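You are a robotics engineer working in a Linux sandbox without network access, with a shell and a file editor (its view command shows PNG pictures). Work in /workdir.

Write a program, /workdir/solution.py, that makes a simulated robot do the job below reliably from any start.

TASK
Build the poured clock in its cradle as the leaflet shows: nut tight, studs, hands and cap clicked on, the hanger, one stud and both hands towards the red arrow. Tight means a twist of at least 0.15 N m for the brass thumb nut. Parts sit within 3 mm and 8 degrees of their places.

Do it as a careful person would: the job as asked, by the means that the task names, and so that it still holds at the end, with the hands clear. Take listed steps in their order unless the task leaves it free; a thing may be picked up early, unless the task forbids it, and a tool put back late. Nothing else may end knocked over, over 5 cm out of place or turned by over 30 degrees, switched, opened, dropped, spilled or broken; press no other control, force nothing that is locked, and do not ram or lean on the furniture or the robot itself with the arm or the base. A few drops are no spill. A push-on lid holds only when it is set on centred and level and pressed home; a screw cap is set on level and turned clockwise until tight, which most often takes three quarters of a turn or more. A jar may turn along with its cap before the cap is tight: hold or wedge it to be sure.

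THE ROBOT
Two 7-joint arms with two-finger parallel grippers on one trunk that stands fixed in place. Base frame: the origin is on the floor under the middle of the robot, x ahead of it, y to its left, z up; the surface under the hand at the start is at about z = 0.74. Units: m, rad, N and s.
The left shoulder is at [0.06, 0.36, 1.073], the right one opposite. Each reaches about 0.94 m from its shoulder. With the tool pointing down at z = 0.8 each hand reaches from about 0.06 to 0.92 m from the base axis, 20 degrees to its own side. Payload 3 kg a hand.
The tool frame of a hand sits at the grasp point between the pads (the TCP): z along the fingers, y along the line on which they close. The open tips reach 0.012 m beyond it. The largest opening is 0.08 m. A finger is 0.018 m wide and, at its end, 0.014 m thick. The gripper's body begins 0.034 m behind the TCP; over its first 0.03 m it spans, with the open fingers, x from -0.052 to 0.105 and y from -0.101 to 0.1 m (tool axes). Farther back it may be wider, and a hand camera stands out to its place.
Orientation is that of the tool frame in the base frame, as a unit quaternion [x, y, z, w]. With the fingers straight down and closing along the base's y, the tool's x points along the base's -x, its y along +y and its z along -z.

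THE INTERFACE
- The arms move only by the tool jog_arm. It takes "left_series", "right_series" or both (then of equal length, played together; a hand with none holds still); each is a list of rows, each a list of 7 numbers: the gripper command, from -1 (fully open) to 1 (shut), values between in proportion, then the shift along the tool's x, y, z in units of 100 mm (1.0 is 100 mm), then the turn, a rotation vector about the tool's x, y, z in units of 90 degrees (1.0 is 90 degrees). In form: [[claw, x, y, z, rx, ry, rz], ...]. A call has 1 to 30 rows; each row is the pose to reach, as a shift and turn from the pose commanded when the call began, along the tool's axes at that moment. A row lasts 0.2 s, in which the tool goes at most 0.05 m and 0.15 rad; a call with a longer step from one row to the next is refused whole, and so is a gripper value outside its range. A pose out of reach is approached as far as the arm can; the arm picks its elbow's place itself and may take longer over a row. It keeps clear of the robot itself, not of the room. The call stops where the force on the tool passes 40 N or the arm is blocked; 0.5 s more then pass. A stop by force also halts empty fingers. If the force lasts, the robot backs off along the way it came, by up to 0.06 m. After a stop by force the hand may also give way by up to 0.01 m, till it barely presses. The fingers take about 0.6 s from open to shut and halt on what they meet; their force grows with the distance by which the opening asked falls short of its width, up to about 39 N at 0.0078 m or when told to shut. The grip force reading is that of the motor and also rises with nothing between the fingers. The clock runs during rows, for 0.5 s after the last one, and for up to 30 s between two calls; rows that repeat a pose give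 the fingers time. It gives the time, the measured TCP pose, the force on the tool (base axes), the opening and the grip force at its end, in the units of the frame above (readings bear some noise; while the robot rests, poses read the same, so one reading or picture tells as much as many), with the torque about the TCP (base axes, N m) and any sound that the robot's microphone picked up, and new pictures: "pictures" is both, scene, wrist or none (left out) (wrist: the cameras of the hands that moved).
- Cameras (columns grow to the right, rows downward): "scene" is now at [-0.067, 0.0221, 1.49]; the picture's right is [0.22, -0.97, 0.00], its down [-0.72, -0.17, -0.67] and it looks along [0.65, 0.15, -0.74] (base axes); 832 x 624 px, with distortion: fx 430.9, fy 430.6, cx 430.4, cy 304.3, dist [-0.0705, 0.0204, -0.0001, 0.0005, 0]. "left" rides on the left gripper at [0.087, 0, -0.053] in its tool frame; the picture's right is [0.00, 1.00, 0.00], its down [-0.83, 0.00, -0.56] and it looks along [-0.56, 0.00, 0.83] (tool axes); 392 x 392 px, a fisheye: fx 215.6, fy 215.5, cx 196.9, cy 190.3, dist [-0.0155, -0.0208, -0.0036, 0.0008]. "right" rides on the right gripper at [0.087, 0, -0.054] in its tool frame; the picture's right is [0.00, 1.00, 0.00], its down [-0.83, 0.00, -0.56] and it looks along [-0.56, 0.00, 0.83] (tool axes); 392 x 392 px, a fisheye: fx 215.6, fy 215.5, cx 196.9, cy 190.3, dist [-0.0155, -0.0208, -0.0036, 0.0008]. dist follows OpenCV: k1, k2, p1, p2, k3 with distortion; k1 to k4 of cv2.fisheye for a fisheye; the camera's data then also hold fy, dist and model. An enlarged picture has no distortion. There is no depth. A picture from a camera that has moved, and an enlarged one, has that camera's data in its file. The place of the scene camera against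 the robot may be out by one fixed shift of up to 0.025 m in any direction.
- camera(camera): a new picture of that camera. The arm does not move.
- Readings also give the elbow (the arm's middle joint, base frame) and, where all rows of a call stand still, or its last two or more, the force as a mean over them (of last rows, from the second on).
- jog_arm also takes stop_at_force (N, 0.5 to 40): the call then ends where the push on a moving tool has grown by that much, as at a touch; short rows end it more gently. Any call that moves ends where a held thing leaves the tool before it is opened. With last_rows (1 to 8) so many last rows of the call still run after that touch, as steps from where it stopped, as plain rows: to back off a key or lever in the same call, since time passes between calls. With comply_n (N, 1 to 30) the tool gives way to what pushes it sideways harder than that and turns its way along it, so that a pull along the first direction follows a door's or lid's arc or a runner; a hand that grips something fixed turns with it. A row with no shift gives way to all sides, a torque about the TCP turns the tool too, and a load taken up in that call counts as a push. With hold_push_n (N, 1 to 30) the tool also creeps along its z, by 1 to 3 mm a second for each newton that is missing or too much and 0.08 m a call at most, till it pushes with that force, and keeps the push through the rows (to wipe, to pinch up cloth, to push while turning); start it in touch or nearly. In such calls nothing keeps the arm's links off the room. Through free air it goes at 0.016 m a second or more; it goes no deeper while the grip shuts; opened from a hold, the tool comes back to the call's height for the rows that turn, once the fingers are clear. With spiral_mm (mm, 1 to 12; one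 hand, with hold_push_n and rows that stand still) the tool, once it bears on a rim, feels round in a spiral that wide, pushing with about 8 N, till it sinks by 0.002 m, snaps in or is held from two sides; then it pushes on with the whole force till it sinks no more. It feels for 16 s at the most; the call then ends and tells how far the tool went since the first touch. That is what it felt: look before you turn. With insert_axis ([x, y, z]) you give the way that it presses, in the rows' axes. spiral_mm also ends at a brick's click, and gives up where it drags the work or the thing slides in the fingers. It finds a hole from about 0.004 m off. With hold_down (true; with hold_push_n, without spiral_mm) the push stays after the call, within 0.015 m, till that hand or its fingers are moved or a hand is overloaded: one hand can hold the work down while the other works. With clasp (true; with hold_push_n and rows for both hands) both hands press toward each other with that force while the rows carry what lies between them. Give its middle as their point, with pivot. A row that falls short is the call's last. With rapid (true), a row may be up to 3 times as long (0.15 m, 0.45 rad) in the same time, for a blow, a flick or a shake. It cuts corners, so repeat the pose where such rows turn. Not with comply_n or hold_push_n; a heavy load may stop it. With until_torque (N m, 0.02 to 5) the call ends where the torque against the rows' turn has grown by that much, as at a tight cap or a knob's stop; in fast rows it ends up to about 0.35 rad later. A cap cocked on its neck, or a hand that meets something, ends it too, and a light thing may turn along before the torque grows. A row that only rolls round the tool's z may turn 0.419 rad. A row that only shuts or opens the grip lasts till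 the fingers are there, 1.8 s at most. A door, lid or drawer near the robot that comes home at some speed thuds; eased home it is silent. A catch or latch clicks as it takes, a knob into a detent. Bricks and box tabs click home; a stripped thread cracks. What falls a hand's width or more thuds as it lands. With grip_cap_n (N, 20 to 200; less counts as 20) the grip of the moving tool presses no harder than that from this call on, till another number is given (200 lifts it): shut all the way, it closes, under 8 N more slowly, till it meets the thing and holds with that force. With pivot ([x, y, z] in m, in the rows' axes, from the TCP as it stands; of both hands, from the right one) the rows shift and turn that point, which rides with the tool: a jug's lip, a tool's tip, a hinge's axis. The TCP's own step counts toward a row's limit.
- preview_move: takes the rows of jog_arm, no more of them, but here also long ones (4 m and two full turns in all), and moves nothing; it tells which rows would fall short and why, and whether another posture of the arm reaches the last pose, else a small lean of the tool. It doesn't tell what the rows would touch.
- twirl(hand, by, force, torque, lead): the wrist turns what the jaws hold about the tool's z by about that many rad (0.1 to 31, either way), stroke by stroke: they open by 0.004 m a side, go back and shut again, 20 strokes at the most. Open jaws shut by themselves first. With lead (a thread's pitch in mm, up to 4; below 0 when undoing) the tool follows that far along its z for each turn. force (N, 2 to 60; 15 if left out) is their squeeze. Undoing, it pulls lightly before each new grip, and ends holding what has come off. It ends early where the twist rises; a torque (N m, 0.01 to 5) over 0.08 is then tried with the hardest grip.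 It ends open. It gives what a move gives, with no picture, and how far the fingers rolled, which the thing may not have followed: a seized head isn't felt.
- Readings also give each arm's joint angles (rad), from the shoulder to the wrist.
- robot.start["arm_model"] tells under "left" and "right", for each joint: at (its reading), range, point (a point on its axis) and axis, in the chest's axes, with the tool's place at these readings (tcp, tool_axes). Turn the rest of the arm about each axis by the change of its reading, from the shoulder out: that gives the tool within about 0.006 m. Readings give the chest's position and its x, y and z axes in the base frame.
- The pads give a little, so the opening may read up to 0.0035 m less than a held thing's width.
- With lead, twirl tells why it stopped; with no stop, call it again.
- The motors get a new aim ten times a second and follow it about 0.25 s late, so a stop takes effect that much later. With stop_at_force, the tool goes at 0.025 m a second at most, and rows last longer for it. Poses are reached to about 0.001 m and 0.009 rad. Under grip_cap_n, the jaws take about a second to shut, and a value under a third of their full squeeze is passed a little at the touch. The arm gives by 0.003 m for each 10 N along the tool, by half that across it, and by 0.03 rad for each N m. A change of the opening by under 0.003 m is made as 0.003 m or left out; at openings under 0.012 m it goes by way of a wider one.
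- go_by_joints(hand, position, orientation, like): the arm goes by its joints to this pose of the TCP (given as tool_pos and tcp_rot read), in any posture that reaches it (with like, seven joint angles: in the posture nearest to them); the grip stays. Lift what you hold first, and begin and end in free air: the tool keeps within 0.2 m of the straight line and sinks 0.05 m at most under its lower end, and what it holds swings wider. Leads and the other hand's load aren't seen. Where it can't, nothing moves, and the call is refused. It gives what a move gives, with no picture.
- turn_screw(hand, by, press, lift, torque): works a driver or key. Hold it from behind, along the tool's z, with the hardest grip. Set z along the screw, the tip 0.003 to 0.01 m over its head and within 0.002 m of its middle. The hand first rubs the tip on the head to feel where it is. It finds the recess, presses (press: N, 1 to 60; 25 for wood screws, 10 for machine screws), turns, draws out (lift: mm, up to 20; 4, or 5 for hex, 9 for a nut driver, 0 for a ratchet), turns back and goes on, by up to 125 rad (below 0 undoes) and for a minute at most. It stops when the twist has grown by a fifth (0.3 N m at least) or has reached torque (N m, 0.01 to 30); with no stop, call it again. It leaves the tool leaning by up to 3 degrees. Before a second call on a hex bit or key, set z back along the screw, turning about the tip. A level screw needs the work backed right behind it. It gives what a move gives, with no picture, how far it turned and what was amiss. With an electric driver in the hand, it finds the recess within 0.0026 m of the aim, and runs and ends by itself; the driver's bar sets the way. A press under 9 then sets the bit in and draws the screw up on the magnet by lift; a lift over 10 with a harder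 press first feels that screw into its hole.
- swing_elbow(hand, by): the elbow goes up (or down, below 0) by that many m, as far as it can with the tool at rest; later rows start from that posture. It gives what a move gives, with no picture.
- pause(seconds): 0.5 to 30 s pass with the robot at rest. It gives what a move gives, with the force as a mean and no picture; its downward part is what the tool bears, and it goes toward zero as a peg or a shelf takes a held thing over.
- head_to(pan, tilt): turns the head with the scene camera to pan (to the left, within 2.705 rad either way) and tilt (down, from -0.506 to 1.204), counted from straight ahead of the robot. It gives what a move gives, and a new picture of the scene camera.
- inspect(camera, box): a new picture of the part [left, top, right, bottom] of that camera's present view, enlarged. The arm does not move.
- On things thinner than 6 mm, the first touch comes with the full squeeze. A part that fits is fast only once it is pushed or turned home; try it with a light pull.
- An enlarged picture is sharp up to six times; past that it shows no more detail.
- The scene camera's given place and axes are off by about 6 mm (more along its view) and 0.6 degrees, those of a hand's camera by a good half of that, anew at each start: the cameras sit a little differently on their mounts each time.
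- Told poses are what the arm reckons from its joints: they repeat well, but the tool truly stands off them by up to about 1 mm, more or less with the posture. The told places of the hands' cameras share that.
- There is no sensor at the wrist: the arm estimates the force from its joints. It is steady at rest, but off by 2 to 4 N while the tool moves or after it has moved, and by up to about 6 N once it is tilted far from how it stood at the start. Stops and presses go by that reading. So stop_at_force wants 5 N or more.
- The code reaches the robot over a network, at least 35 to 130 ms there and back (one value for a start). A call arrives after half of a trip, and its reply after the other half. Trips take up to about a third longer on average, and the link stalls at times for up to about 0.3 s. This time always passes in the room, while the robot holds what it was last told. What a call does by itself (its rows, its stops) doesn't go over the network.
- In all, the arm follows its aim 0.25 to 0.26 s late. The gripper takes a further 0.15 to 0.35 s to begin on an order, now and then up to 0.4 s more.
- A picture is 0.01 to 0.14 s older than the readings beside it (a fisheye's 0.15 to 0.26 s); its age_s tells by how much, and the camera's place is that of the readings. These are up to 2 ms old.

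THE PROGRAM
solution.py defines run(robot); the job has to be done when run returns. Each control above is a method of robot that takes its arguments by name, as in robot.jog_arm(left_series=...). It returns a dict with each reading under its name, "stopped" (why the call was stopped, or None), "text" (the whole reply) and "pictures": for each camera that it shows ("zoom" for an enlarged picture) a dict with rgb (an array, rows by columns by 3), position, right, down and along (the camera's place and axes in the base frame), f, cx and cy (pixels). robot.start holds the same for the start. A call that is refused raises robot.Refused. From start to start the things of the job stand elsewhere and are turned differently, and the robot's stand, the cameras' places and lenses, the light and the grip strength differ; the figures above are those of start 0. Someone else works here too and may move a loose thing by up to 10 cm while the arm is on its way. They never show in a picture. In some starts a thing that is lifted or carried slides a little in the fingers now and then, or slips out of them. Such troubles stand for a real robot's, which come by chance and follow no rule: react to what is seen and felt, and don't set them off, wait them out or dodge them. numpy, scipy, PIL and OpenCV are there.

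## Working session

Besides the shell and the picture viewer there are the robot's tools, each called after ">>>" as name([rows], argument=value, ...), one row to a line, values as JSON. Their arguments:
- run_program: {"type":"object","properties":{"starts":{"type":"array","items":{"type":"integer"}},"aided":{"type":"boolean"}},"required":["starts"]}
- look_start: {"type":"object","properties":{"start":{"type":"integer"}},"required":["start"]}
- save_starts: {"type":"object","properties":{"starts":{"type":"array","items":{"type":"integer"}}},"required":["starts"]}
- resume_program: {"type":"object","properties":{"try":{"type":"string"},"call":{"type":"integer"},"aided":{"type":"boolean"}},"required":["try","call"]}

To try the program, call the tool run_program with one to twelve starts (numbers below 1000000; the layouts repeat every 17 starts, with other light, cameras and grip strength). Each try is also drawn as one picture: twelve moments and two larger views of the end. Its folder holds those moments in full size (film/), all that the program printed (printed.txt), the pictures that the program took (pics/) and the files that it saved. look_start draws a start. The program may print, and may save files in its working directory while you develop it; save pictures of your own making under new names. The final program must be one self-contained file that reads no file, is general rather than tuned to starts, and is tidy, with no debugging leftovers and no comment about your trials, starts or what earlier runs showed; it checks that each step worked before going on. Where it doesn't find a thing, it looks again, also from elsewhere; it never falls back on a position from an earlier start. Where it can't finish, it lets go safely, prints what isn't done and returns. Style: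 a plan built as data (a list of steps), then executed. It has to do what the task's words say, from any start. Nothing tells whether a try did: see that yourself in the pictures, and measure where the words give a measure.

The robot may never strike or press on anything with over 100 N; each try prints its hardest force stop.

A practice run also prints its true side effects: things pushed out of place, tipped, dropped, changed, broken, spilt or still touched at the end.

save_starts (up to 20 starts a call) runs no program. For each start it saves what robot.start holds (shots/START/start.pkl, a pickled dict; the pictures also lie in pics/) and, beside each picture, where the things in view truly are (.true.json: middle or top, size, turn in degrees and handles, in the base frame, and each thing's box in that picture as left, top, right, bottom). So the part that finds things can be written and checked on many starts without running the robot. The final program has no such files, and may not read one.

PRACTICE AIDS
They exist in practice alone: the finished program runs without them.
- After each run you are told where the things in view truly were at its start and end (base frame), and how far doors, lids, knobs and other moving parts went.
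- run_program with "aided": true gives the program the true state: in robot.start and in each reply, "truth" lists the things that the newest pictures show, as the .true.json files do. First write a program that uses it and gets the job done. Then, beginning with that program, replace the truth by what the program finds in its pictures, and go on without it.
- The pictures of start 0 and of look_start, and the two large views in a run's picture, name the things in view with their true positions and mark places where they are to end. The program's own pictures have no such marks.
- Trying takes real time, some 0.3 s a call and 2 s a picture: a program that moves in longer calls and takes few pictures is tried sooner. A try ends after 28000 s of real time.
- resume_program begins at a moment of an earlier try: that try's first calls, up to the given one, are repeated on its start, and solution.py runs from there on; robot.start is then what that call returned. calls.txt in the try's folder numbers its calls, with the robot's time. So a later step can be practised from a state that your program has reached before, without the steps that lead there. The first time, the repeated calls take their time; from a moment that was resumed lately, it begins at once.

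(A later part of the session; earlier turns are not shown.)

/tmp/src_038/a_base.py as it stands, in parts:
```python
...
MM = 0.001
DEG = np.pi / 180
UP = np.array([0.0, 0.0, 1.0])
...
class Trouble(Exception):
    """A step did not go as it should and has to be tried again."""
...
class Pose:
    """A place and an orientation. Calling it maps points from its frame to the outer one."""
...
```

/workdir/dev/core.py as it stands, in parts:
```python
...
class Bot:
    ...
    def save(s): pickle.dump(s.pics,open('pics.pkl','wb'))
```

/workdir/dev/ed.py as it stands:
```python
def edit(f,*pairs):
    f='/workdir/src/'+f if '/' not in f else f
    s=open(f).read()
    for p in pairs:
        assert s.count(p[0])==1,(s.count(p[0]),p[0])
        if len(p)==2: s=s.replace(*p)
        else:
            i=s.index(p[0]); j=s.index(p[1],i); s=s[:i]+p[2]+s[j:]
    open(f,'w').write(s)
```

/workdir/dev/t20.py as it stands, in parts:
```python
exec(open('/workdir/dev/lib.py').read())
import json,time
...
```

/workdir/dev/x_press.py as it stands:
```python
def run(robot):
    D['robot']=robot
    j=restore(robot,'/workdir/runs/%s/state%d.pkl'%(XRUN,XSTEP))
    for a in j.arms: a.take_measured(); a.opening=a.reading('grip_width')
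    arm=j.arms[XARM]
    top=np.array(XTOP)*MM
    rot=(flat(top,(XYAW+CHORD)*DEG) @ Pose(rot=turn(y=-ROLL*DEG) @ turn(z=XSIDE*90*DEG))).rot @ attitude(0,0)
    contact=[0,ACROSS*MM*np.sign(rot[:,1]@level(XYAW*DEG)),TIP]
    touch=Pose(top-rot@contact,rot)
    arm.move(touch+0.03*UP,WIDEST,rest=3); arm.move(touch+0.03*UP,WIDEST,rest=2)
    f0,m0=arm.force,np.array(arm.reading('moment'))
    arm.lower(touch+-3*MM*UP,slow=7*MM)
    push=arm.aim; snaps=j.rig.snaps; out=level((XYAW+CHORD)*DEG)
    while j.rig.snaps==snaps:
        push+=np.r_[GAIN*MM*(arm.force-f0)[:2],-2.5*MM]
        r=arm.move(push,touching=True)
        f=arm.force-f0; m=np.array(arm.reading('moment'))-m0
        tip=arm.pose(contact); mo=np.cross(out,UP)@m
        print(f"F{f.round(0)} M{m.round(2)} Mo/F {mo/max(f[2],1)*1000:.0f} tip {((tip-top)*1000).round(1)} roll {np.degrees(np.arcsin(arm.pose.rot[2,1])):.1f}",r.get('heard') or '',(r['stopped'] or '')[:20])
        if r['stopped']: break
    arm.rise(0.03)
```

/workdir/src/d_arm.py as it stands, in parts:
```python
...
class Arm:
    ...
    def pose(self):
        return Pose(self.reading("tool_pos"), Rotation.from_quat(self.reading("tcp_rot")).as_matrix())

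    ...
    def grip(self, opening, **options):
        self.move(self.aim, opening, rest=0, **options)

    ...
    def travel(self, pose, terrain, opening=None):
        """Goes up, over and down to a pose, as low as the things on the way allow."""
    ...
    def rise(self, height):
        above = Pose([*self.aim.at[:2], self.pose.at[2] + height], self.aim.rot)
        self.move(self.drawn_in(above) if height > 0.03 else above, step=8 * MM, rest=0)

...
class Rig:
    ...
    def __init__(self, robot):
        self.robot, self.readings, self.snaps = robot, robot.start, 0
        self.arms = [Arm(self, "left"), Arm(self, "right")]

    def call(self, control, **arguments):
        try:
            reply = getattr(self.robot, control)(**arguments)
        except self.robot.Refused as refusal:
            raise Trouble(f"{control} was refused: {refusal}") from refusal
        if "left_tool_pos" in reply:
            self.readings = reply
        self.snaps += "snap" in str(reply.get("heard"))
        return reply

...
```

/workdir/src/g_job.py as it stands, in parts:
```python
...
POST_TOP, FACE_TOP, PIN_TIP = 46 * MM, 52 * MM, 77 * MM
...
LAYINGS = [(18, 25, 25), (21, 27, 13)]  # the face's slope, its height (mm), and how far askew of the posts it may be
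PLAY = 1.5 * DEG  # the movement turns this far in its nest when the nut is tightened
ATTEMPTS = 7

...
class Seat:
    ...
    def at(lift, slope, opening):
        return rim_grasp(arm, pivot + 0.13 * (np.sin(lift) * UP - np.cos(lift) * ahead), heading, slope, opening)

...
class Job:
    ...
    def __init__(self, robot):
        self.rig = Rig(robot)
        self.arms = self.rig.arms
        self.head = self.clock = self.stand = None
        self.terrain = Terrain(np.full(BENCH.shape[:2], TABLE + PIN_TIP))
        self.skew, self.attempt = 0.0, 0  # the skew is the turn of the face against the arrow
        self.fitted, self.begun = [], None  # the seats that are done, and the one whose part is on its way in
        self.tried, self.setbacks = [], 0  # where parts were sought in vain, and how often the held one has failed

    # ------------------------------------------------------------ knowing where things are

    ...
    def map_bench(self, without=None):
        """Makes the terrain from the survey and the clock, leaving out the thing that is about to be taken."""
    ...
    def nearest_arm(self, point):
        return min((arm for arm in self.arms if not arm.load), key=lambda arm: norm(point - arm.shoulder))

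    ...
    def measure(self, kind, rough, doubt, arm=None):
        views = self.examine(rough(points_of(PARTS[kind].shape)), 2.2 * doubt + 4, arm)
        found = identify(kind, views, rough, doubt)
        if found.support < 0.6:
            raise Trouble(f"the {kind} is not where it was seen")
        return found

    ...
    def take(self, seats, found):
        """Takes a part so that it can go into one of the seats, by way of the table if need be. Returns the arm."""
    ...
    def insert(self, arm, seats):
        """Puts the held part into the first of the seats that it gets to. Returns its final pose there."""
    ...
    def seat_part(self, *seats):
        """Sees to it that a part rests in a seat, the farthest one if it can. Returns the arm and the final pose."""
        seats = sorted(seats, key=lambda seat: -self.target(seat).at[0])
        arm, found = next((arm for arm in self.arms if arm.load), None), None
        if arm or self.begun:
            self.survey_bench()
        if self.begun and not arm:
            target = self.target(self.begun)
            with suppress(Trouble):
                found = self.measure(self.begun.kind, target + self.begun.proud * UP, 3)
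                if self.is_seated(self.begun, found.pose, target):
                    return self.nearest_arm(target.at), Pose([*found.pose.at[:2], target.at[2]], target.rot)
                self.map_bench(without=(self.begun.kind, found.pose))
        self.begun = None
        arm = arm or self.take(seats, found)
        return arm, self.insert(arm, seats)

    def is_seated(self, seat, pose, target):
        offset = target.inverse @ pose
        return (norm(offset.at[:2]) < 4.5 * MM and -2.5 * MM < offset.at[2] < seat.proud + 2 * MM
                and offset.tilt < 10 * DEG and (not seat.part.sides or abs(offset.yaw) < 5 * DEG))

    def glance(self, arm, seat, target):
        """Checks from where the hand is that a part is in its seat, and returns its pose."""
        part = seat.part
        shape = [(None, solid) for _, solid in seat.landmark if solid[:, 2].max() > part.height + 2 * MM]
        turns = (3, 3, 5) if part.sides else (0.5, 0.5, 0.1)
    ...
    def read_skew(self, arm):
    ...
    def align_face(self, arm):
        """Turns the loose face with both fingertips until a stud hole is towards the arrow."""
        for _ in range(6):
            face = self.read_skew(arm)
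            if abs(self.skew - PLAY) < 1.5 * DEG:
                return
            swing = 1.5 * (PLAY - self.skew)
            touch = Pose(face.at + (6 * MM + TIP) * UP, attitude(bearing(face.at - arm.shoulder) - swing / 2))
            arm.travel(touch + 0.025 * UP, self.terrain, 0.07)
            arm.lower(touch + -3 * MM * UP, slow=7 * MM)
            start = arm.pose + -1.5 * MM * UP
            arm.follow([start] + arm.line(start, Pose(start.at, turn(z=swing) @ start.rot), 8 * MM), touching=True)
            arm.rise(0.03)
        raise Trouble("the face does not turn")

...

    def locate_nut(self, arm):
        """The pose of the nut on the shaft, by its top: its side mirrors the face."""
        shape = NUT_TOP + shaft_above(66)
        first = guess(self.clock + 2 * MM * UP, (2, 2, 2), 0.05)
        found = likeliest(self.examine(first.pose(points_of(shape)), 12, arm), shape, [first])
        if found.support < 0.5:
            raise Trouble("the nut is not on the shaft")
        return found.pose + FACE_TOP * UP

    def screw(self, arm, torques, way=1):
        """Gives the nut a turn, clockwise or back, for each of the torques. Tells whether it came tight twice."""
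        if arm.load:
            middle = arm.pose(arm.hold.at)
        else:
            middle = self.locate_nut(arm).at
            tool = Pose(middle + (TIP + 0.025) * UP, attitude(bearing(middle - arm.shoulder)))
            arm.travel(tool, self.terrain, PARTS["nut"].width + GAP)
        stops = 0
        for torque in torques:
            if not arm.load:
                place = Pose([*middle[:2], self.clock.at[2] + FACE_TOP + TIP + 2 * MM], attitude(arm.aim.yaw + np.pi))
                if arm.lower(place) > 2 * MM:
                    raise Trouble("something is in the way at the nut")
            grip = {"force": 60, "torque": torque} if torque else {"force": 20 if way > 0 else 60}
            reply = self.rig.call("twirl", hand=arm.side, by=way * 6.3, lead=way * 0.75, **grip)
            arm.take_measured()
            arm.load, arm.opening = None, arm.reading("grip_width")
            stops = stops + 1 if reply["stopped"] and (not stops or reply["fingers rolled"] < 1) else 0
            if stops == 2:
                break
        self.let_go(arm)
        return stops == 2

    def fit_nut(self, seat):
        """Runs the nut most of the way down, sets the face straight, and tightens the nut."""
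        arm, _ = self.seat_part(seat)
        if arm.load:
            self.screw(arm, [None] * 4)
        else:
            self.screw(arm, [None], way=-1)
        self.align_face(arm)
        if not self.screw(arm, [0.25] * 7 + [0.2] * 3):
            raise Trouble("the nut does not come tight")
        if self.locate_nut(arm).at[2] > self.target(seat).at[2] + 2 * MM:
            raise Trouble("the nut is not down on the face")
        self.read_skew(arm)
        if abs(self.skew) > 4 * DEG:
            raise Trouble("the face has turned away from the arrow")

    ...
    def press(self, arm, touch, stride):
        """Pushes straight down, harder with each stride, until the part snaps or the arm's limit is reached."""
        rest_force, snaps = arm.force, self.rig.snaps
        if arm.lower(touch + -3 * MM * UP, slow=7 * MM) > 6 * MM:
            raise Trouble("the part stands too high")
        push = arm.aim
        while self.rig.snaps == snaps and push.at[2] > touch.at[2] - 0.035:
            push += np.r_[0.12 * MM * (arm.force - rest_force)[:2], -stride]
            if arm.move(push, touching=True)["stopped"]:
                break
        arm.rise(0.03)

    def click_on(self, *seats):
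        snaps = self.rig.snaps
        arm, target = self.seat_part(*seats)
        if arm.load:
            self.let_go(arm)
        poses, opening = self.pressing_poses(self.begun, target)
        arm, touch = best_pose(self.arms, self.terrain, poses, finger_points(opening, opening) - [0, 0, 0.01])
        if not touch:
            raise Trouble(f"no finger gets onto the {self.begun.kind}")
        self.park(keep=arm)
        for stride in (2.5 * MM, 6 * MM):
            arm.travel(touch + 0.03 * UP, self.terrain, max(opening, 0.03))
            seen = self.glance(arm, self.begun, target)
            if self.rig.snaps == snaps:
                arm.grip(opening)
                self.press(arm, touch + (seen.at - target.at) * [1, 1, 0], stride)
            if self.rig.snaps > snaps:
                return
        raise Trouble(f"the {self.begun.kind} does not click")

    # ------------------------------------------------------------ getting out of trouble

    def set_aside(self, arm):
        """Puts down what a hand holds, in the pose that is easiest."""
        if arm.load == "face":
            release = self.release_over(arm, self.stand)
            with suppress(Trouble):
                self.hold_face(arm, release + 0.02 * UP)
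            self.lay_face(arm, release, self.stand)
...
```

```bash
cd /workdir; cat > /tmp/e.py <<'EOF'
import sys; sys.path.insert(0,'/workdir/dev')
from ed import edit
edit('g_job.py',
("PLAY = 1.5 * DEG  # the movement turns this far in its nest when the nut is tightened\n",
 "CREEP = 1 * DEG  # the face turns about this far while the nut is tightened\n"),
("""        self.tried, self.setbacks = [], 0  # where parts were sought in vain, and how often the held one has failed
""","""        self.tried, self.setbacks = [], 0  # where parts were sought in vain, and how often the held one has failed
        self.jammed = False  # whether the part that is on its way in has to come out again
"""),
("        self.tried, self.setbacks = [], 0\n        arm.rise(0.03)","        self.tried, self.setbacks, self.jammed = [], 0, False\n        arm.rise(0.03)"),
("        if self.begun and not arm:\n","    def is_seated(",
'''        if self.begun and not arm:
            target = self.target(self.begun)
            with suppress(Trouble):
                found = self.look_into(self.begun)
            if self.rig.snapped or found and self.is_seated(self.begun, found.pose, target) and not self.jammed:
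                place = found.pose.at if found else target.at
                return self.nearest_arm(place), Pose([*place[:2], target.at[2]], target.rot)
            if found:
                self.map_bench(without=(self.begun.kind, found.pose))
        arm = arm or self.take(seats, found)
        return arm, self.insert(arm, seats)

    def look_into(self, seat):
        """Measures the part that is in a seat or close to it."""
        with suppress(Trouble):
            if seat.kind == "nut":
                return self.locate_nut()
        return self.measure(seat.kind, self.target(seat) + seat.proud * UP, 7)

'''),
("        for _ in range(6):\n            face = self.read_skew(arm)","            touch = Pose(face.at",
'''        for tolerance in np.linspace(0.8, 2.3, 6) * DEG:
            face = self.read_skew(arm)
            if abs(self.skew + CREEP) < tolerance:
                return
            swing = -1.05 * (self.skew + CREEP)
'''),
("    def locate_nut(self, arm):\n        \"\"\"The pose of the nut on the shaft, by its top: its side mirrors the face.\"\"\"",
 "    def locate_nut(self, arm=None):\n        \"\"\"Measures the nut on the shaft, by its top: its side mirrors the face.\"\"\""),
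("        return found.pose + FACE_TOP * UP\n","        return found._replace(pose=found.pose + FACE_TOP * UP)\n"),
("middle = self.locate_nut(arm).at\n","middle = self.locate_nut(arm).pose.at\n"),
("if self.locate_nut(arm).at[2] >","if self.locate_nut(arm).pose.at[2] >"),
("if abs(self.skew) > 4 * DEG:","if abs(self.skew) > (2.7 + 0.5 * self.attempt) * DEG:"),
("        rest_force, snaps = arm.force, self.rig.snaps\n","        rest_force = arm.force\n"),
("while self.rig.snaps == snaps and push.at[2] > touch.at[2] - 0.035:","while not self.rig.snapped and push.at[2] > touch.at[2] - 0.045:"),
("        snaps = self.rig.snaps\n        arm, target","        arm, target"),
("        for stride in (2.5 * MM, 6 * MM):","    # ------------------------------------------------------------ getting out",
'''        strides = [2.5 * MM, 6 * MM, 10 * MM]
        while True:
            arm.travel(touch + 0.03 * UP, self.terrain, max(opening, 0.03))
            seen = self.glance(arm, self.begun, target)
            if self.rig.snapped:
                return
            if not strides:
                self.jammed = True
                raise Trouble(f"the {self.begun.kind} does not click")
            arm.grip(opening)
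            self.press(arm, touch + (seen.at - target.at) * [1, 1, 0], strides.pop(0))

'''),
("        self.begun = None\n        for self.attempt","        self.begun, self.jammed, self.rig.snapped = None, False, False\n        for self.attempt"),
)
edit('d_arm.py',
("self.robot, self.readings, self.snaps = robot, robot.start, 0","self.robot, self.readings, self.snapped = robot, robot.start, False"),
('self.snaps += "snap" in str(reply.get("heard"))','self.snapped |= "snap" in str(reply.get("heard"))'),
)
EOF
python3 /tmp/e.py; grep -n "snaps\|PLAY" src/* dev/hook.py; grep -h -o "\(heard\|snap\|thud\|click\|crack\)[a-z ]*" runs/0[34]*/log.txt | sort | uniq -c | sort -rn | head; grep -h "snap" runs/0[34]*/log.txt | awk '{print $3}' | sort | uniq -c
```

```text
src/g_job.py:629:        """Pushes straight down, harder with each stride, until the part snaps or the arm's limit is reached."""
    938 click
     91 clicked in
     89 snap
     72 clicked on
      8 clicked in at 
      3 snap 
      2 thud 
      1 thud
      1 snap stopped in row 
      1 1.
      1 2.
      1 3.
      1 5.
      4 l
     85 press<click_on
```

```bash
cd /workdir; sed -i 's/self.rig.snaps/self.rig.snapped/' dev/x_press.py; grep -H "left the\|slipped\|shifted\|not properly" runs/0[2-4]*/log.txt | grep -v '!!' | sed 's/  */ /g; s/runs.//; s/.log.txt//' | cut -c1-170; dev/mk 10 7
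```

```text
033_start4:>>> stud clicked in at 3 o'clock: the stud has shifted in the fingers
033_start4:>>> stud clicked in at 6 o'clock: the stud has shifted in the fingers
035_start2:>>> second stud clicked in: the stud has shifted in the fingers
035_start2:>>> second stud clicked in: the stud has shifted in the fingers
035_start2:>>> second stud clicked in: the stud has shifted in the fingers
035_start2:274 734s travel<set_aside l [ 455.1 -114.7 826.5] hd -45 ln -20 rl 0 F[-0. -0. -0.] w0.0 stopped in row 30 (left hand): the held thing left the tool; thud
038_start3:199 541s travel<sight r [717.7 -95. 870.2] hd 66 ln 0 rl 0 F[-2. -3. 2.] w0.0 stopped in row 11 (right hand): the held thing left the tool thud J[ 0.2 0.7 0.2 
038_start3:>>> first stud clicked in: the right arm was stopped: stopped in row 11 (right hand): the held thing left the tool; the commanded pose is now the measured one
039_start8:>>> white hand clicked on, to the arrow: the white hand has shifted in the fingers
039_start8:>>> white hand clicked on, to the arrow: the white hand has shifted in the fingers
040_start6:33 65s rise<pick l [541.2 282.8 795.1] hd -14 ln -0 rl 1 F[-2. -1. 1.] w45.2 stopped in row 4 (left hand): the held thing left the tool; 
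040_start6:>>> movement into the nest, hanger to the arrow: the left arm was stopped: stopped in row 4 (left hand): the held thing left the tool; the commanded pose is no
041_start13:296 699s travel<sight r [ 763.5 -143.3 870.4] hd -6 ln -5 rl -0 F[-0. 2. -1.] w0.0 stopped in row 5 (right hand): the held thing left the tool; J[ 0.5 0.8 -0.
041_start13:>>> third stud clicked in: the stud has slipped out of the fingers
041_start13:356 806s travel<sight r [ 714.7 -203.4 870.3] hd 41 ln 0 rl 0 F[-2. -0. -2.] w0.0 stopped in row 9 (right hand): the held thing left the tool; thud J[ 0.6 0.7
041_start13:>>> fourth stud clicked in: the stud has slipped out of the fingers
041_start6:101 210s travel<sight r [ 576.6 -150.4 834.7] hd 71 ln -0 rl 0 F[-3. 0. -0.] w0.0 stopped in row 9 (right hand): the held thing left the tool; J[ 0.1 0.4 0.3 2
041_start6:>>> nut tight, a stud hole to the arrow: the nut has slipped out of the fingers
```

>>> run_program(starts=[1,2,3,4,8,14,15,16], aided=true)

```text
start 1: the program ran to its end; ended at 1264 s after 539 calls; force stops 0; side effects: none; picture: runs/046_start1/film.png
truly, at the start (base frame, m): clock cradle middle [0.645, 0.154, 0.763], turned -64.0 degrees; black clock movement middle [0.381, 0.334, 0.764], turned 19.0 degrees; poured clock face middle [0.728, 0.45, 0.782], turned -90.0 degrees; brass thumb nut middle [0.571, -0.244, 0.753], turned 12.0 degrees; brass hour stud middle [0.72, -0.219, 0.756], turned -16.0 degrees; brass hour stud middle [0.697, -0.051, 0.756], turned 0.0 degrees; brass hour stud middle [0.617, -0.249, 0.756], turned 145.0 degrees; brass hour stud middle [0.74, -0.298, 0.746], turned 28.0 degrees; short yellow hand middle [0.634, -0.081, 0.759], turned -92.0 degrees; long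 white hand middle [0.641, -0.142, 0.759], turned -92.0 degrees; red centre cap middle [0.842, -0.233, 0.744], turned 88.0 degrees; clock hand board middle [0.669, -0.148, 0.749], turned -92.0 degrees; clock face board middle [0.678, 0.45, 0.759], turned -90.0 degrees
truly, at the end (base frame, m): clock cradle middle [0.573, 0.14, 0.763], turned -56.0 degrees; black clock movement middle [0.568, 0.137, 0.794], turned -55.0 degrees; poured clock face middle [0.56, 0.132, 0.789], turned -56.0 degrees; brass thumb nut middle [0.56, 0.131, 0.796], turned 27.0 degrees; brass hour stud middle [0.52, 0.19, 0.794], turned 18.0 degrees; brass hour stud middle [0.6, 0.073, 0.794], turned 3.0 degrees; brass hour stud middle [0.619, 0.171, 0.794], turned 179.0 degrees; brass hour stud middle [0.501, 0.092, 0.794], turned -146.0 degrees; short yellow hand middle [0.575, 0.142, 0.805], turned -55.0 degrees; long white hand middle [0.583, 0.146, 0.811], turned -56.0 degrees; red centre cap middle [0.56, 0.131, 0.818], turned 121.0 degrees; clock face board middle [0.678, 0.45, 0.759], turned -90.0 degrees
movement into the nest, hanger to the arrow: the place of the movement is not where it was
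nut tight, a stud hole to the arrow: the face has turned away from the arrow
The clock is built.

start 2: the program ran to its end; ended at 1093 s after 488 calls; force stops 0; side effects: none; picture: runs/046_start2/film.png
truly, at the start (base frame, m): clock cradle middle [0.724, 0.07, 0.763], turned -105.0 degrees; black clock movement middle [0.605, 0.279, 0.773], turned 65.0 degrees; poured clock face middle [0.76, 0.345, 0.782], turned -85.0 degrees; brass thumb nut middle [0.632, -0.375, 0.75], turned -14.0 degrees; brass hour stud middle [0.741, -0.201, 0.756], turned 4.0 degrees; brass hour stud middle [0.803, -0.28, 0.756], turned -124.0 degrees; brass hour stud middle [0.815, -0.148, 0.756], turned -149.0 degrees; brass hour stud middle [0.874, -0.356, 0.747], turned -89.0 degrees; short yellow hand middle [0.675, -0.188, 0.759], turned -86.0 degrees; long white hand middle [0.689, -0.248, 0.759], turned -86.0 degrees; red centre cap middle [0.806, -0.34, 0.753], turned -164.0 degrees; clock hand board middle [0.718, -0.25, 0.749], turned -86.0 degrees; clock face board middle [0.71, 0.341, 0.759], turned -85.0 degrees
truly, at the end (base frame, m): clock cradle middle [0.724, 0.07, 0.763], turned -105.0 degrees; black clock movement middle [0.717, 0.071, 0.794], turned -105.0 degrees; poured clock face middle [0.708, 0.073, 0.789], turned -106.0 degrees; brass thumb nut middle [0.709, 0.074, 0.796], turned -92.0 degrees; brass hour stud middle [0.777, 0.054, 0.794], turned 18.0 degrees; brass hour stud middle [0.689, 0.005, 0.794], turned -117.0 degrees; brass hour stud middle [0.728, 0.141, 0.794], turned -73.0 degrees; brass hour stud middle [0.64, 0.093, 0.794], turned -53.0 degrees; short yellow hand middle [0.726, 0.07, 0.805], turned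 -104.0 degrees; long white hand middle [0.735, 0.067, 0.811], turned -105.0 degrees; red centre cap middle [0.709, 0.074, 0.818], turned -135.0 degrees
The clock is built.

start 3: the program ran to its end; ended at 1040 s after 484 calls; force stops 0; side effects: none; picture: runs/046_start3/film.png
truly, at the start (base frame, m): clock cradle middle [0.678, 0.0, 0.763], turned -90.0 degrees; black clock movement middle [0.503, 0.188, 0.769], turned 115.0 degrees; poured clock face middle [0.728, 0.3, 0.782], turned -90.0 degrees; brass thumb nut middle [0.567, -0.256, 0.753], turned 158.0 degrees; brass hour stud middle [0.761, -0.281, 0.756], turned -11.0 degrees; brass hour stud middle [0.815, -0.264, 0.756], turned -17.0 degrees; brass hour stud middle [0.695, -0.299, 0.756], turned 93.0 degrees; brass hour stud middle [0.683, -0.198, 0.756], turned -173.0 degrees; short yellow hand middle [0.633, -0.233, 0.759], turned -98.0 degrees; long white hand middle [0.634, -0.294, 0.759], turned -98.0 degrees; red centre cap middle [0.735, -0.32, 0.753], turned -162.0 degrees; clock face board middle [0.678, 0.3, 0.759], turned -90.0 degrees; clock leaflet middle [0.947, 0.016, 0.873], turned -89.0 degrees; clock hand board middle [0.662, -0.303, 0.749], turned -98.0 degrees
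truly, at the end (base frame, m): clock cradle middle [0.679, 0.0, 0.763], turned -90.0 degrees; black clock movement middle [0.672, -0.001, 0.794], turned -90.0 degrees; poured clock face middle [0.663, 0.0, 0.789], turned -91.0 degrees; brass thumb nut middle [0.663, -0.001, 0.796], turned 153.0 degrees; brass hour stud middle [0.664, 0.071, 0.794], turned 16.0 degrees; brass hour stud middle [0.592, 0.001, 0.794], turned 14.0 degrees; brass hour stud middle [0.662, -0.071, 0.794], turned 123.0 degrees; brass hour stud middle [0.734, -0.002, 0.794], turned -165.0 degrees; short yellow hand middle [0.681, -0.001, 0.805], turned -90.0 degrees; long white hand middle [0.69, -0.001, 0.811], turned -90.0 degrees; red centre cap middle [0.663, -0.001, 0.818], turned -160.0 degrees
cap clicked on: the cap is not where it was seen
The clock is built.

start 4: the program ran to its end; ended at 1295 s after 592 calls; force stops 0; side effects: none; picture: runs/046_start4/film.png
truly, at the start (base frame, m): clock cradle middle [0.694, 0.036, 0.763], turned 104.0 degrees; black clock movement middle [0.513, 0.298, 0.773], turned 48.0 degrees; poured clock face middle [0.676, 0.331, 0.782], turned -97.0 degrees; brass thumb nut middle [0.397, -0.166, 0.744], turned -25.0 degrees; brass hour stud middle [0.739, -0.278, 0.756], turned 111.0 degrees; brass hour stud middle [0.671, -0.357, 0.756], turned -138.0 degrees; brass hour stud middle [0.824, -0.305, 0.756], turned 127.0 degrees; brass hour stud middle [0.711, -0.239, 0.756], turned 102.0 degrees; short yellow hand middle [0.64, -0.185, 0.759], turned -90.0 degrees; long white hand middle [0.649, -0.245, 0.759], turned -90.0 degrees; red centre cap middle [0.686, -0.169, 0.753], turned -86.0 degrees; clock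 face board middle [0.627, 0.337, 0.759], turned -97.0 degrees; clock leaflet middle [0.947, 0.043, 0.873], turned -90.0 degrees; clock hand board middle [0.678, -0.25, 0.749], turned -90.0 degrees
truly, at the end (base frame, m): clock cradle middle [0.694, 0.036, 0.763], turned 104.0 degrees; black clock movement middle [0.7, 0.038, 0.794], turned 104.0 degrees; poured clock face middle [0.709, 0.04, 0.789], turned -79.0 degrees; brass thumb nut middle [0.709, 0.04, 0.796], turned -14.0 degrees; brass hour stud middle [0.696, 0.109, 0.794], turned 155.0 degrees; brass hour stud middle [0.723, -0.03, 0.794], turned -120.0 degrees; brass hour stud middle [0.64, 0.026, 0.794], turned 157.0 degrees; brass hour stud middle [0.779, 0.053, 0.794], turned 114.0 degrees; short yellow hand middle [0.692, 0.036, 0.805], turned 104.0 degrees; long white hand middle [0.683, 0.034, 0.811], turned 103.0 degrees; red centre cap middle [0.709, 0.04, 0.819], turned -86.0 degrees; clock face board middle [0.627, 0.337, 0.759], turned -97.0 degrees
cap clicked on: the cap is not in its place
cap clicked on: the cap is not in its place
cap clicked on: the cap is not in its place
cap clicked on: the cap is not in its place
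cap clicked on: the cap is not in its place
cap clicked on: the cap is not in its place
cap clicked on: the cap is not in its place
Not done: cap clicked on

start 8: the program ran to its end; ended at 1598 s after 642 calls; force stops 0; side effects: none; picture: runs/046_start8/film.png
truly, at the start (base frame, m): clock cradle middle [0.756, 0.108, 0.763], turned -14.0 degrees; black clock movement middle [0.503, 0.332, 0.768], turned 131.0 degrees; poured clock face middle [0.745, 0.414, 0.782], turned -96.0 degrees; brass thumb nut middle [0.592, -0.136, 0.753], turned -121.0 degrees; brass hour stud middle [0.701, -0.089, 0.756], turned -61.0 degrees; brass hour stud middle [0.863, -0.103, 0.756], turned -124.0 degrees; brass hour stud middle [0.781, -0.284, 0.756], turned 47.0 degrees; short yellow hand middle [0.681, -0.124, 0.759], turned -89.0 degrees; long white hand middle [0.691, -0.184, 0.759], turned -89.0 degrees; red centre cap middle [0.752, -0.148, 0.753], turned 152.0 degrees; clock hand board middle [0.72, -0.189, 0.749], turned -89.0 degrees; clock face board middle [0.695, 0.42, 0.759], turned -96.0 degrees
truly, at the end (base frame, m): clock cradle middle [0.755, 0.108, 0.763], turned -14.0 degrees; black clock movement middle [0.753, 0.102, 0.794], turned -14.0 degrees; poured clock face middle [0.751, 0.094, 0.789], turned -105.0 degrees; brass thumb nut middle [0.751, 0.094, 0.796], turned -108.0 degrees; brass hour stud middle [0.82, 0.076, 0.794], turned 0.0 degrees; brass hour stud middle [0.733, 0.025, 0.794], turned -94.0 degrees; brass hour stud middle [0.769, 0.163, 0.794], turned 64.0 degrees; brass hour stud middle [0.682, 0.112, 0.794], turned -164.0 degrees; short yellow hand middle [0.755, 0.11, 0.804], turned -15.0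 degrees; long white hand middle [0.691, -0.184, 0.759], turned -89.0 degrees; red centre cap middle [0.752, -0.148, 0.753], turned 152.0 degrees
nut tight, a stud hole to the arrow: the face has turned away from the arrow
yellow hand clicked on, to the arrow: the yellow hand is not in its place
yellow hand clicked on, to the arrow: no yellow hand is to be found
yellow hand clicked on, to the arrow: there is no way to take the yellow hand
yellow hand clicked on, to the arrow: no yellow hand is to be found
yellow hand clicked on, to the arrow: the yellow hand is not where it was seen
yellow hand clicked on, to the arrow: there is no way to take the yellow hand
yellow hand clicked on, to the arrow: no yellow hand is to be found
Not done: yellow hand clicked on, to the arrow; white hand clicked on, to the arrow; cap clicked on

start 14: the program ran to its end; ended at 1023 s after 464 calls; force stops 0; side effects: none; picture: runs/046_start14/film.png
truly, at the start (base frame, m): clock cradle middle [0.727, -0.038, 0.763], turned 79.0 degrees; black clock movement middle [0.56, 0.28, 0.773], turned 158.0 degrees; poured clock face middle [0.734, 0.273, 0.782], turned -78.0 degrees; brass thumb nut middle [0.448, -0.242, 0.744], turned -168.0 degrees; brass hour stud middle [0.788, -0.258, 0.756], turned -174.0 degrees; brass hour stud middle [0.687, -0.333, 0.756], turned -61.0 degrees; brass hour stud middle [0.819, -0.318, 0.756], turned 61.0 degrees; short yellow hand middle [0.69, -0.235, 0.759], turned -90.0 degrees; long white hand middle [0.699, -0.295, 0.759], turned -90.0 degrees; clock hand board middle [0.728, -0.3, 0.749], turned -90.0 degrees; clock face board middle [0.685, 0.263, 0.759], turned -78.0 degrees
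truly, at the end (base frame, m): clock cradle middle [0.726, -0.038, 0.763], turned 79.0 degrees; black clock movement middle [0.731, -0.04, 0.794], turned 79.0 degrees; poured clock face middle [0.74, -0.041, 0.789], turned -102.0 degrees; brass thumb nut middle [0.74, -0.041, 0.796], turned 75.0 degrees; brass hour stud middle [0.754, 0.029, 0.794], turned -155.0 degrees; brass hour stud middle [0.809, -0.055, 0.794], turned 2.0 degrees; brass hour stud middle [0.67, -0.026, 0.794], turned 149.0 degrees; brass hour stud middle [0.725, -0.11, 0.794], turned 79.0 degrees; short yellow hand middle [0.722, -0.039, 0.805], turned 81.0 degrees; long white hand middle [0.714, -0.036, 0.811], turned 79.0 degrees; red centre cap middle [0.74, -0.041, 0.818], turned 87.0 degrees
movement into the nest, hanger to the arrow: the movement is not where it was seen
The clock is built.

start 15: the program ran to its end; ended at 1149 s after 494 calls; force stops 0; side effects: none; picture: runs/046_start15/film.png
truly, at the start (base frame, m): clock cradle middle [0.741, -0.081, 0.763], turned 160.0 degrees; black clock movement middle [0.621, 0.129, 0.773], turned -173.0 degrees; poured clock face middle [0.766, 0.26, 0.782], turned -82.0 degrees; brass thumb nut middle [0.684, -0.314, 0.753], turned -167.0 degrees; brass hour stud middle [0.813, -0.486, 0.747], turned -30.0 degrees; brass hour stud middle [0.867, -0.398, 0.756], turned 32.0 degrees; brass hour stud middle [0.759, -0.397, 0.756], turned -141.0 degrees; brass hour stud middle [0.794, -0.426, 0.756], turned -117.0 degrees; short yellow hand middle [0.74, -0.285, 0.759], turned -90.0 degrees; long white hand middle [0.749, -0.345, 0.759], turned -90.0 degrees; red centre cap middle [0.805, -0.302, 0.753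], turned -47.0 degrees; clock face board middle [0.716, 0.254, 0.759], turned -82.0 degrees
truly, at the end (base frame, m): clock cradle middle [0.741, -0.081, 0.763], turned 160.0 degrees; black clock movement middle [0.743, -0.076, 0.794], turned 159.0 degrees; poured clock face middle [0.746, -0.067, 0.789], turned -111.0 degrees; brass thumb nut middle [0.746, -0.067, 0.796], turned -156.0 degrees; brass hour stud middle [0.721, -0.133, 0.794], turned -141.0 degrees; brass hour stud middle [0.68, -0.041, 0.794], turned 62.0 degrees; brass hour stud middle [0.812, -0.092, 0.794], turned -116.0 degrees; brass hour stud middle [0.772, 0.0, 0.794], turned -89.0 degrees; short yellow hand middle [0.447, -0.014, 0.742], turned 135.0 degrees; long white hand middle [0.749, -0.345, 0.759], turned -90.0 degrees; red centre cap middle [0.805, -0.302, 0.753], turned -47.0 degrees
yellow hand clicked on, to the arrow: the place of the yellow hand is not where it was
yellow hand clicked on, to the arrow: the place of the yellow hand is not where it was
yellow hand clicked on, to the arrow: the place of the yellow hand is not where it was
yellow hand clicked on, to the arrow: the place of the yellow hand is not where it was
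yellow hand clicked on, to the arrow: the place of the yellow hand is not where it was
yellow hand clicked on, to the arrow: the place of the yellow hand is not where it was
yellow hand clicked on, to the arrow: the place of the yellow hand is not where it was
Not done: yellow hand clicked on, to the arrow; white hand clicked on, to the arrow; cap clicked on

start 16: the program ran to its end; ended at 1140 s after 504 calls; force stops 0; side effects: none; picture: runs/046_start16/film.png
truly, at the start (base frame, m): clock cradle middle [0.639, 0.116, 0.763], turned 103.0 degrees; black clock movement middle [0.529, 0.363, 0.773], turned 109.0 degrees; poured clock face middle [0.698, 0.428, 0.782], turned -94.0 degrees; brass thumb nut middle [0.546, -0.061, 0.753], turned -43.0 degrees; brass hour stud middle [0.647, -0.171, 0.756], turned -105.0 degrees; brass hour stud middle [0.682, -0.248, 0.756], turned -118.0 degrees; brass hour stud middle [0.694, -0.038, 0.756], turned 65.0 degrees; brass hour stud middle [0.723, -0.246, 0.756], turned 151.0 degrees; short yellow hand middle [0.623, -0.08, 0.759], turned -87.0 degrees; long white hand middle [0.635, -0.139, 0.759], turned -87.0 degrees; red centre cap middle [0.75, -0.148, 0.753], turned -75.0 degrees; clock hand board middle [0.664, -0.143, 0.749], turned -87.0 degrees; clock face board middle [0.648, 0.431, 0.759], turned -94.0 degrees; clock leaflet middle [0.938, 0.152, 0.873], turned -92.0 degrees
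truly, at the end (base frame, m): clock cradle middle [0.638, 0.116, 0.763], turned 103.0 degrees; black clock movement middle [0.644, 0.118, 0.794], turned 103.0 degrees; poured clock face middle [0.653, 0.121, 0.789], turned -80.0 degrees; brass thumb nut middle [0.653, 0.12, 0.796], turned -36.0 degrees; brass hour stud middle [0.723, 0.134, 0.794], turned -64.0 degrees; brass hour stud middle [0.64, 0.191, 0.794], turned -93.0 degrees; brass hour stud middle [0.666, 0.051, 0.794], turned 59.0 degrees; brass hour stud middle [0.583, 0.108, 0.794], turned 175.0 degrees; short yellow hand middle [0.636, 0.116, 0.805], turned 104.0 degrees; long white hand middle [0.627, 0.114, 0.811], turned 103.0 degrees; red centre cap middle [0.653, 0.12, 0.818], turned -30.0 degrees; clock face board middle [0.648, 0.431, 0.759], turned -94.0 degrees
movement into the nest, hanger to the arrow: the movement is not where it was seen
The clock is built.
```

```bash
cd /workdir; W=190 X='survey' dev/lg 046_start4 10 10 | head -48
```

```text
=== step 10 at call 451 real 915s: cap clicked on
 obs104 ident s0.88 [684.9 -169.1 749.4] y0.0 t0.0 d[1.5 0,0.4] || cap[686, -169, 753]y4t0 stud[723, -30, 794]y-30t0
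 route 1.7s right cost 0.88 mid [0,0,11] pick [684.9 -169.1 764.3] hd 30 ln 0 rl 0 place [709.9 39.7 829.7] hd 29 ln 0 rl 0
 obs106 sight<pick s0.91 [686.2 -170.4 749.4] y0.0 t0.0 d[1.2 -1.3 0,] || cap[686, -169, 753]y4t0 stud[723, -30, 794]y-30t0
 obs107 sight<pick s0.90 [685.2 -169.2 749.6] y0.0 t0.0 d[-1,1.2 0.2] || cap[686, -169, 753]y4t0 stud[723, -30, 794]y-30t0
468 1000s lower<pick r [685.7 -168.5 772.2] hd 30 ln 0 rl 0 F[-1,0,1] w22.5 
469 1002s lower<pick r [685.8 -168.7 765.5] hd 30 ln 0 rl 0 F[-1,0,1] w22.5 
 obs108 load<sight s0.74 [0.8 0,14.6] y180.0 t176.3 d[0.2 0,0.2]
 obs109 sight<insert s0.63 [709.6 38.7 813.5] y-167.0 t0.0 d[0.2 -1,0.7] || nut[709, 40, 796]y76t0 yellow[692, 36, 805]y-166t0
 obs110 load<sight s0.67 [0.7 0.2 14.3] y180.0 t177.2 d[0,0.2 0.3]
 obs111 sight<insert s0.72 [709,40,813] y-167.3 t0.0 d[0.6 1.3 0.5] || cap[711, 40, 828]y4t0 nut[709, 40, 796]y76t0
476 1014s insert<seat_part r [710.7 40.5 834.5] hd 29 ln 3 rl 0 F[0,1,1] w11.7 
477 1015s lower<insert r [711.2 40.6 832.5] hd 29 ln 3 rl 0 F[0,0,1] w11.7 TOUCH
479 1017s insert<seat_part r [709.3 40.3 834,] hd 28 ln 3 rl 0 F[1,-1,0] w11.7 
480 1018s lower<insert r [709.5 40.3 829.9] hd 28 ln 3 rl 0 F[0,0,2] w11.7 TOUCH
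 obs112 glance<click_on s0.83 [706.7 39,816.5] y-166.3 t0.1 d[-2.3 0.9 2.9] || cap[709, 40, 819]y4t0 yellow[692, 36, 805]y-166t0
>>> cap clicked on: the cap is not in its place
 obs113 ident s0.81 [708.5 40.4 814.3] y-166.3 t0.3 d[-1.4 0.6 0,] || cap[709, 40, 819]y4t0 nut[709, 40, 796]y76t0
 obs115 glance<click_on s0.82 [706.6 39.2 816.8] y-166.3 t0.1 d[-1.8 -1.1 3.2] || cap[709, 40, 819]y4t0 yellow[692, 36, 805]y-166t0
>>> cap clicked on: the cap is not in its place
 obs116 ident s0.78 [709.2 40.5 814.6] y-166.3 t0.2 d[0.6 0.8 0.3] || cap[709, 40, 819]y4t0 nut[709, 40, 796]y76t0
 obs118 glance<click_on s0.83 [706.8 39.3 816.5] y-166.3 t0.1 d[-2.5 -1.2 2.9] || cap[709, 40, 819]y4t0 yellow[692, 36, 805]y-166t0
>>> cap clicked on: the cap is not in its place
 obs119 ident s0.77 [708.5 40.6 815,] y-166.3 t0.2 d[-1.3 0.9 0.6] || cap[709, 40, 819]y4t0 nut[709, 40, 796]y76t0
 obs121 glance<click_on s0.83 [706.8 39.2 816.7] y-166.3 t0.1 d[-1.7 -1.4 3.1] || cap[709, 40, 819]y4t0 yellow[692, 36, 805]y-166t0
>>> cap clicked on: the cap is not in its place
 obs122 ident s0.82 [708.4 40.5 814.7] y-166.3 t0.3 d[-1.5 0.7 0.4] || cap[709, 40, 819]y4t0 nut[709, 40, 796]y76t0
 obs124 glance<click_on s0.84 [706.9 39.3 816.7] y-166.3 t0.1 d[-1.5 -1.2 3.1] || cap[709, 40, 819]y4t0 yellow[692, 36, 805]y-166t0
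>>> cap clicked on: the cap is not in its place
 obs125 ident s0.75 [709.1 40.5 814,] y-166.3 t0.3 d[0.8 0.8 0.3] || cap[709, 40, 819]y4t0 nut[709, 40, 796]y76t0
 obs127 glance<click_on s0.83 [706.8 39.2 816.7] y-166.3 t0.1 d[-2.3 -1.3 3.1] || cap[709, 40, 819]y4t0 yellow[692, 36, 805]y-166t0
>>> cap clicked on: the cap is not in its place
 obs128 ident s0.76 [708.4 40.7 814.6] y-166.3 t0.3 d[-1.5 0.9 0.3] || cap[709, 40, 819]y4t0 nut[709, 40, 796]y76t0
 obs130 glance<click_on s0.83 [706.9 39.5 816.8] y-166.3 t0.1 d[-1.5 -1.2 3.2] || cap[709, 40, 819]y4t0 yellow[692, 36, 805]y-166t0
>>> cap clicked on: the cap is not in its place
>>> Not done: cap clicked on
=== end at call 592 real 1109s
```

```bash
cd /workdir; W=190 X='survey' dev/lg 046_start8 8 8 | head -40; echo; W=190 X='survey' dev/lg 046_start15 8 8 | head -30
```

```text
=== step 8 at call 426 real 1000s: yellow hand clicked on, to the arrow
 obs101 ident s0.91 [662.5 -124.3 757.2] y0.6 t1.1 d[-1.4 -1,0.2] || yellow[681, -124, 759]y1t0 white[691, -184, 759]y1t0
 route 0.2s left cost 2.41 mid [0,0,10.3] pick [661.9 -124.3 769.5] hd 1 ln -4 rl 0 place [752.2 94.4 817.6] hd 76 ln -5 rl 0
 obs103 sight<pick s0.89 [664,-123.4 756.9] y0.5 t1.2 d[1.4 0.8 0.3] || yellow[681, -124, 759]y1t0 white[691, -184, 759]y1t0
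 obs104 sight<pick s0.87 [663.9 -123.4 756.6] y0.7 t0.9 d[0.1 0.1 0.3] || yellow[681, -124, 759]y1t0 white[691, -184, 759]y1t0
446 1093s lower<pick l [663.2 -123.4 777,] hd 0 ln -4 rl 0 F[2,0,1] w25.6 
447 1095s lower<pick l [663.3 -123.6 768.7] hd 0 ln -4 rl 0 F[0,0,1] w25.6 
 obs105 load<sight s0.81 [0.3 0.2 12.3] y180.0 t175.7 d[0.1 0.2 0,]
 obs106 sight<insert s0.80 [752.8 93.4 804.3] y76.2 t0.0 d[0.4 -1.9 0.5] || nut[751, 94, 796]y-18t0 movement[753, 102, 794]y76t0
 obs107 load<sight s0.88 [0.2 0.2 12.2] y179.9 t175.6 d[0.1 0,0.1]
 obs108 sight<insert s0.70 [750.8 93.9 803.2] y76.2 t0.0 d[-2,0.5 -1.1] || nut[751, 94, 796]y-18t0 movement[753, 102, 794]y76t0
457 1119s insert<seat_part l [750.6 93.3 832.4] hd 76 ln -5 rl 0 F[2,0,0] w14.9 
458 1122s lower<insert l [751,93,819.3] hd 76 ln -5 rl 0 F[2,0,1] w14.9 TOUCH
 obs109 glance<click_on s0.65 [753.4 95.4 805.2] y83.2 t17.3 d[2.5 1.5 0.6] || nut[751, 94, 796]y-18t0 movement[753, 102, 794]y76t0
>>> yellow hand clicked on, to the arrow: the yellow hand is not in its place
 obs110 ident s0.33 [751.6 95.5 801.5] y78.0 t2.4 d[0.9 0.2 -3.9] || nut[751, 94, 796]y-18t0 movement[753, 102, 794]y76t0
>>> yellow hand clicked on, to the arrow: no yellow hand is to be found
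 obs112 ident s0.61 [754.2 91.5 796.4] y81.8 t1.6 d[1.8 -3.8 -8.9] || nut[751, 94, 796]y-18t0 face[751, 94, 789]y-15t0
 route 0.3s none
 route 0.9s none
 route 0.0s none
 route 0.9s none
>>> yellow hand clicked on, to the arrow: there is no way to take the yellow hand
 obs114 ident s0.47 [753.8 94.8 800,] y83.3 t3.0 d[1.4 0.5 -5.4] || nut[751, 94, 796]y-18t0 movement[753, 102, 794]y76t0
>>> yellow hand clicked on, to the arrow: no yellow hand is to be found
 obs116 ident s0.33 [751.5 95.5 802,] y78.1 t2.5 d[0.9 0.2 -3.4] || nut[751, 94, 796]y-18t0 movement[753, 102, 794]y76t0
 obs118 ident s0.35 [753,91.6 795.3] y81.6 t1.1 d[-4.5 -6.4 -4.7] || nut[751, 94, 796]y-18t0 face[751, 94, 789]y-15t0
>>> yellow hand clicked on, to the arrow: the yellow hand is not where it was seen
 obs120 ident s0.58 [754.2 91.8 797.3] y82.1 t1.5 d[1.7 -3.5 -8.1] || nut[751, 94, 796]y-18t0 face[751, 94, 789]y-15t0
 obs122 ident s0.64 [754.6 91.7 796.6] y83.3 t0.7 d[-2.9 -6.3 -3.4] || nut[751, 94, 796]y-18t0 face[751, 94, 789]y-15t0
 route 0.3s none
 route 0.9s none
 route 0.0s none
 route 0.9s none
>>> yellow hand clicked on, to the arrow: there is no way to take the yellow hand
 obs124 ident s0.44 [754.1 94.3 799.4] y82.9 t2.9 d[1.7 -1,-5.9] || nut[751, 94, 796]y-18t0 movement[753, 102, 794]y76t0
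>>> yellow hand clicked on, to the arrow: no yellow hand is to be found
>>> Not done: yellow hand clicked on, to the arrow; white hand clicked on, to the arrow; cap clicked on
=== end at call 642 real 1326s

=== step 8 at call 350 real 801s: yellow hand clicked on, to the arrow
 obs86 ident s0.92 [721.6 -285,757.4] y0.3 t1.0 d[-2.2 1.1 0.4] || yellow[740, -285, 759]y0t0 white[749, -345, 759]y0t0
 route 0.1s right cost 2.51 mid [0,0,9.6] pick [721.8 -285,769,] hd 180 ln -1 rl 0 place [743.9 -68.3 817.4] hd 69 ln 0 rl 0
 obs88 sight<pick s0.92 [722.1 -284.2 757.3] y0.3 t1.2 d[0.6 0.8 0.2] || yellow[740, -285, 759]y0t0 white[749, -345, 759]y0t0
 obs89 sight<pick s0.89 [721.9 -285.2 756.6] y0.3 t1.3 d[0.3 -1,0.7] || yellow[740, -285, 759]y0t0 white[749, -345, 759]y0t0
367 858s lower<pick r [721.4 -285.3 776.1] hd 180 ln -1 rl 0 F[0,-1,1] w25.5 
368 860s lower<pick r [721.8 -285.2 768.3] hd 180 ln -1 rl -1 F[-2,0,1] w25.5 
 obs90 load<sight s0.73 [0.2 0.2 11.5] y0.2 t179.3 d[0.1 0.2 0.3]
 obs91 sight<insert s0.36 [751.2 -70.8 803.3] y-110.8 t0.0 d[7.3 -2.5 -1,] || nut[746, -67, 796]y-66t0 movement[743, -76, 794]y-111t0
>>> yellow hand clicked on, to the arrow: the place of the yellow hand is not where it was
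 obs92 load<sight s0.77 [0.1 0.2 11.6] y0.4 t179.3 d[0.1 0.1 0.1]
 obs93 sight<insert s0.34 [751,-70.7 803.3] y-110.8 t0.0 d[7.2 -2.4 -1,] || nut[746, -67, 796]y-66t0 movement[743, -76, 794]y-111t0
>>> yellow hand clicked on, to the arrow: the place of the yellow hand is not where it was
383 894s lower<set_aside r [460.3 0.1 800.7] hd 45 ln 1 rl 0 F[1,-2,0] w15.0 
384 900s lower<set_aside r [460.8 0.2 756.9] hd 45 ln 1 rl 0 F[-2,1,2] w15.0 
385 902s lower<set_aside r [461,0.5 752.7] hd 45 ln 0 rl 0 F[-2,-1,6] w15.0 
 obs94 ident s0.90 [460,0.2 740.4] y-135.1 t0.5 d[9.7 4.2 -7.6] || yellow[448, -13, 742]y-135t0 stud[680, -41, 794]y152t0
 route 0.2s right cost 2.50 mid [0,0,11] pick [459.9 0.1 753.1] hd 45 ln -1 rl 0 place [743.9 -68.3 818.8] hd 69 ln 0 rl 0
 obs96 sight<pick s0.89 [461.1 0.4 740.4] y-134.9 t1.0 d[1.1 0.6 0,] || yellow[448, -13, 742]y-135t0 stud[680, -41, 794]y152t0
 obs97 sight<pick s0.92 [460.8 0.5 739.7] y-135.0 t1.1 d[0.2 0.8 0.7] || yellow[448, -13, 742]y-135t0 stud[680, -41, 794]y152t0
404 941s lower<pick r [461.1 0.3 760.4] hd 45 ln -1 rl 0 F[-1,-1,2] w26.2 
405 943s lower<pick r [461,0.4 752.7] hd 45 ln -1 rl 0 F[0,0,2] w26.2 
 obs98 load<sight s0.73 [0.1 0.1 13.1] y0.2 t178.7 d[0.1 0.1 0.1]
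 obs99 sight<insert s0.35 [751.2 -70.8 803.2] y-110.8 t0.0 d[7.3 -2.5 -1.1] || nut[746, -67, 796]y-66t0 movement[743, -76, 794]y-111t0
>>> yellow hand clicked on, to the arrow: the place of the yellow hand is not where it was
413 963s park<park r [339.9 -500.2 1009.8] hd -15 ln 0 rl 0 F[0,0,1] w15.0 J[0.2 0.7 0.2 2.9 0.2 1,0.1] e1.36
 obs100 load<sight s0.74 [0,0.2 13.1] y0.1 t178.2 d[0.1 0.1 0,]
 obs101 sight<insert s0.39 [750.8 -70.4 803.3] y-110.8 t0.0 d[6.9 -2.1 -1,] || nut[746, -67, 796]y-66t0 movement[743, -76, 794]y-111t0
>>> yellow hand clicked on, to the arrow: the place of the yellow hand is not where it was
421 981s lower<set_aside r [460.5 0.4 802,] hd 45 ln 2 rl 0 F[1,-1,1] w15.0 
```

```bash
cd /workdir; dev/ob 046_start4 "[109,111,112,113]" 4 400; cp /tmp/m.png /tmp/a.png; dev/ob 046_start8 "[106,108,109,110,111,112,113,114]" 4 400; cp /tmp/m.png /tmp/b.png; dev/ob 046_start15 "[91,93,99,101]" 4 400; cp /tmp/m.png /tmp/c.png; python3 -c "
from PIL import Image
ims=[Image.open(f'/tmp/{n}.png') for n in 'abc']
W=max(i.width for i in ims); H=sum(i.height for i in ims); o=Image.new('RGB',(W,H)); y=0
for i in ims: o.paste(i,(0,y)); y+=i.height
o.save('/tmp/m.png')"
```

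```text
(no output)
```

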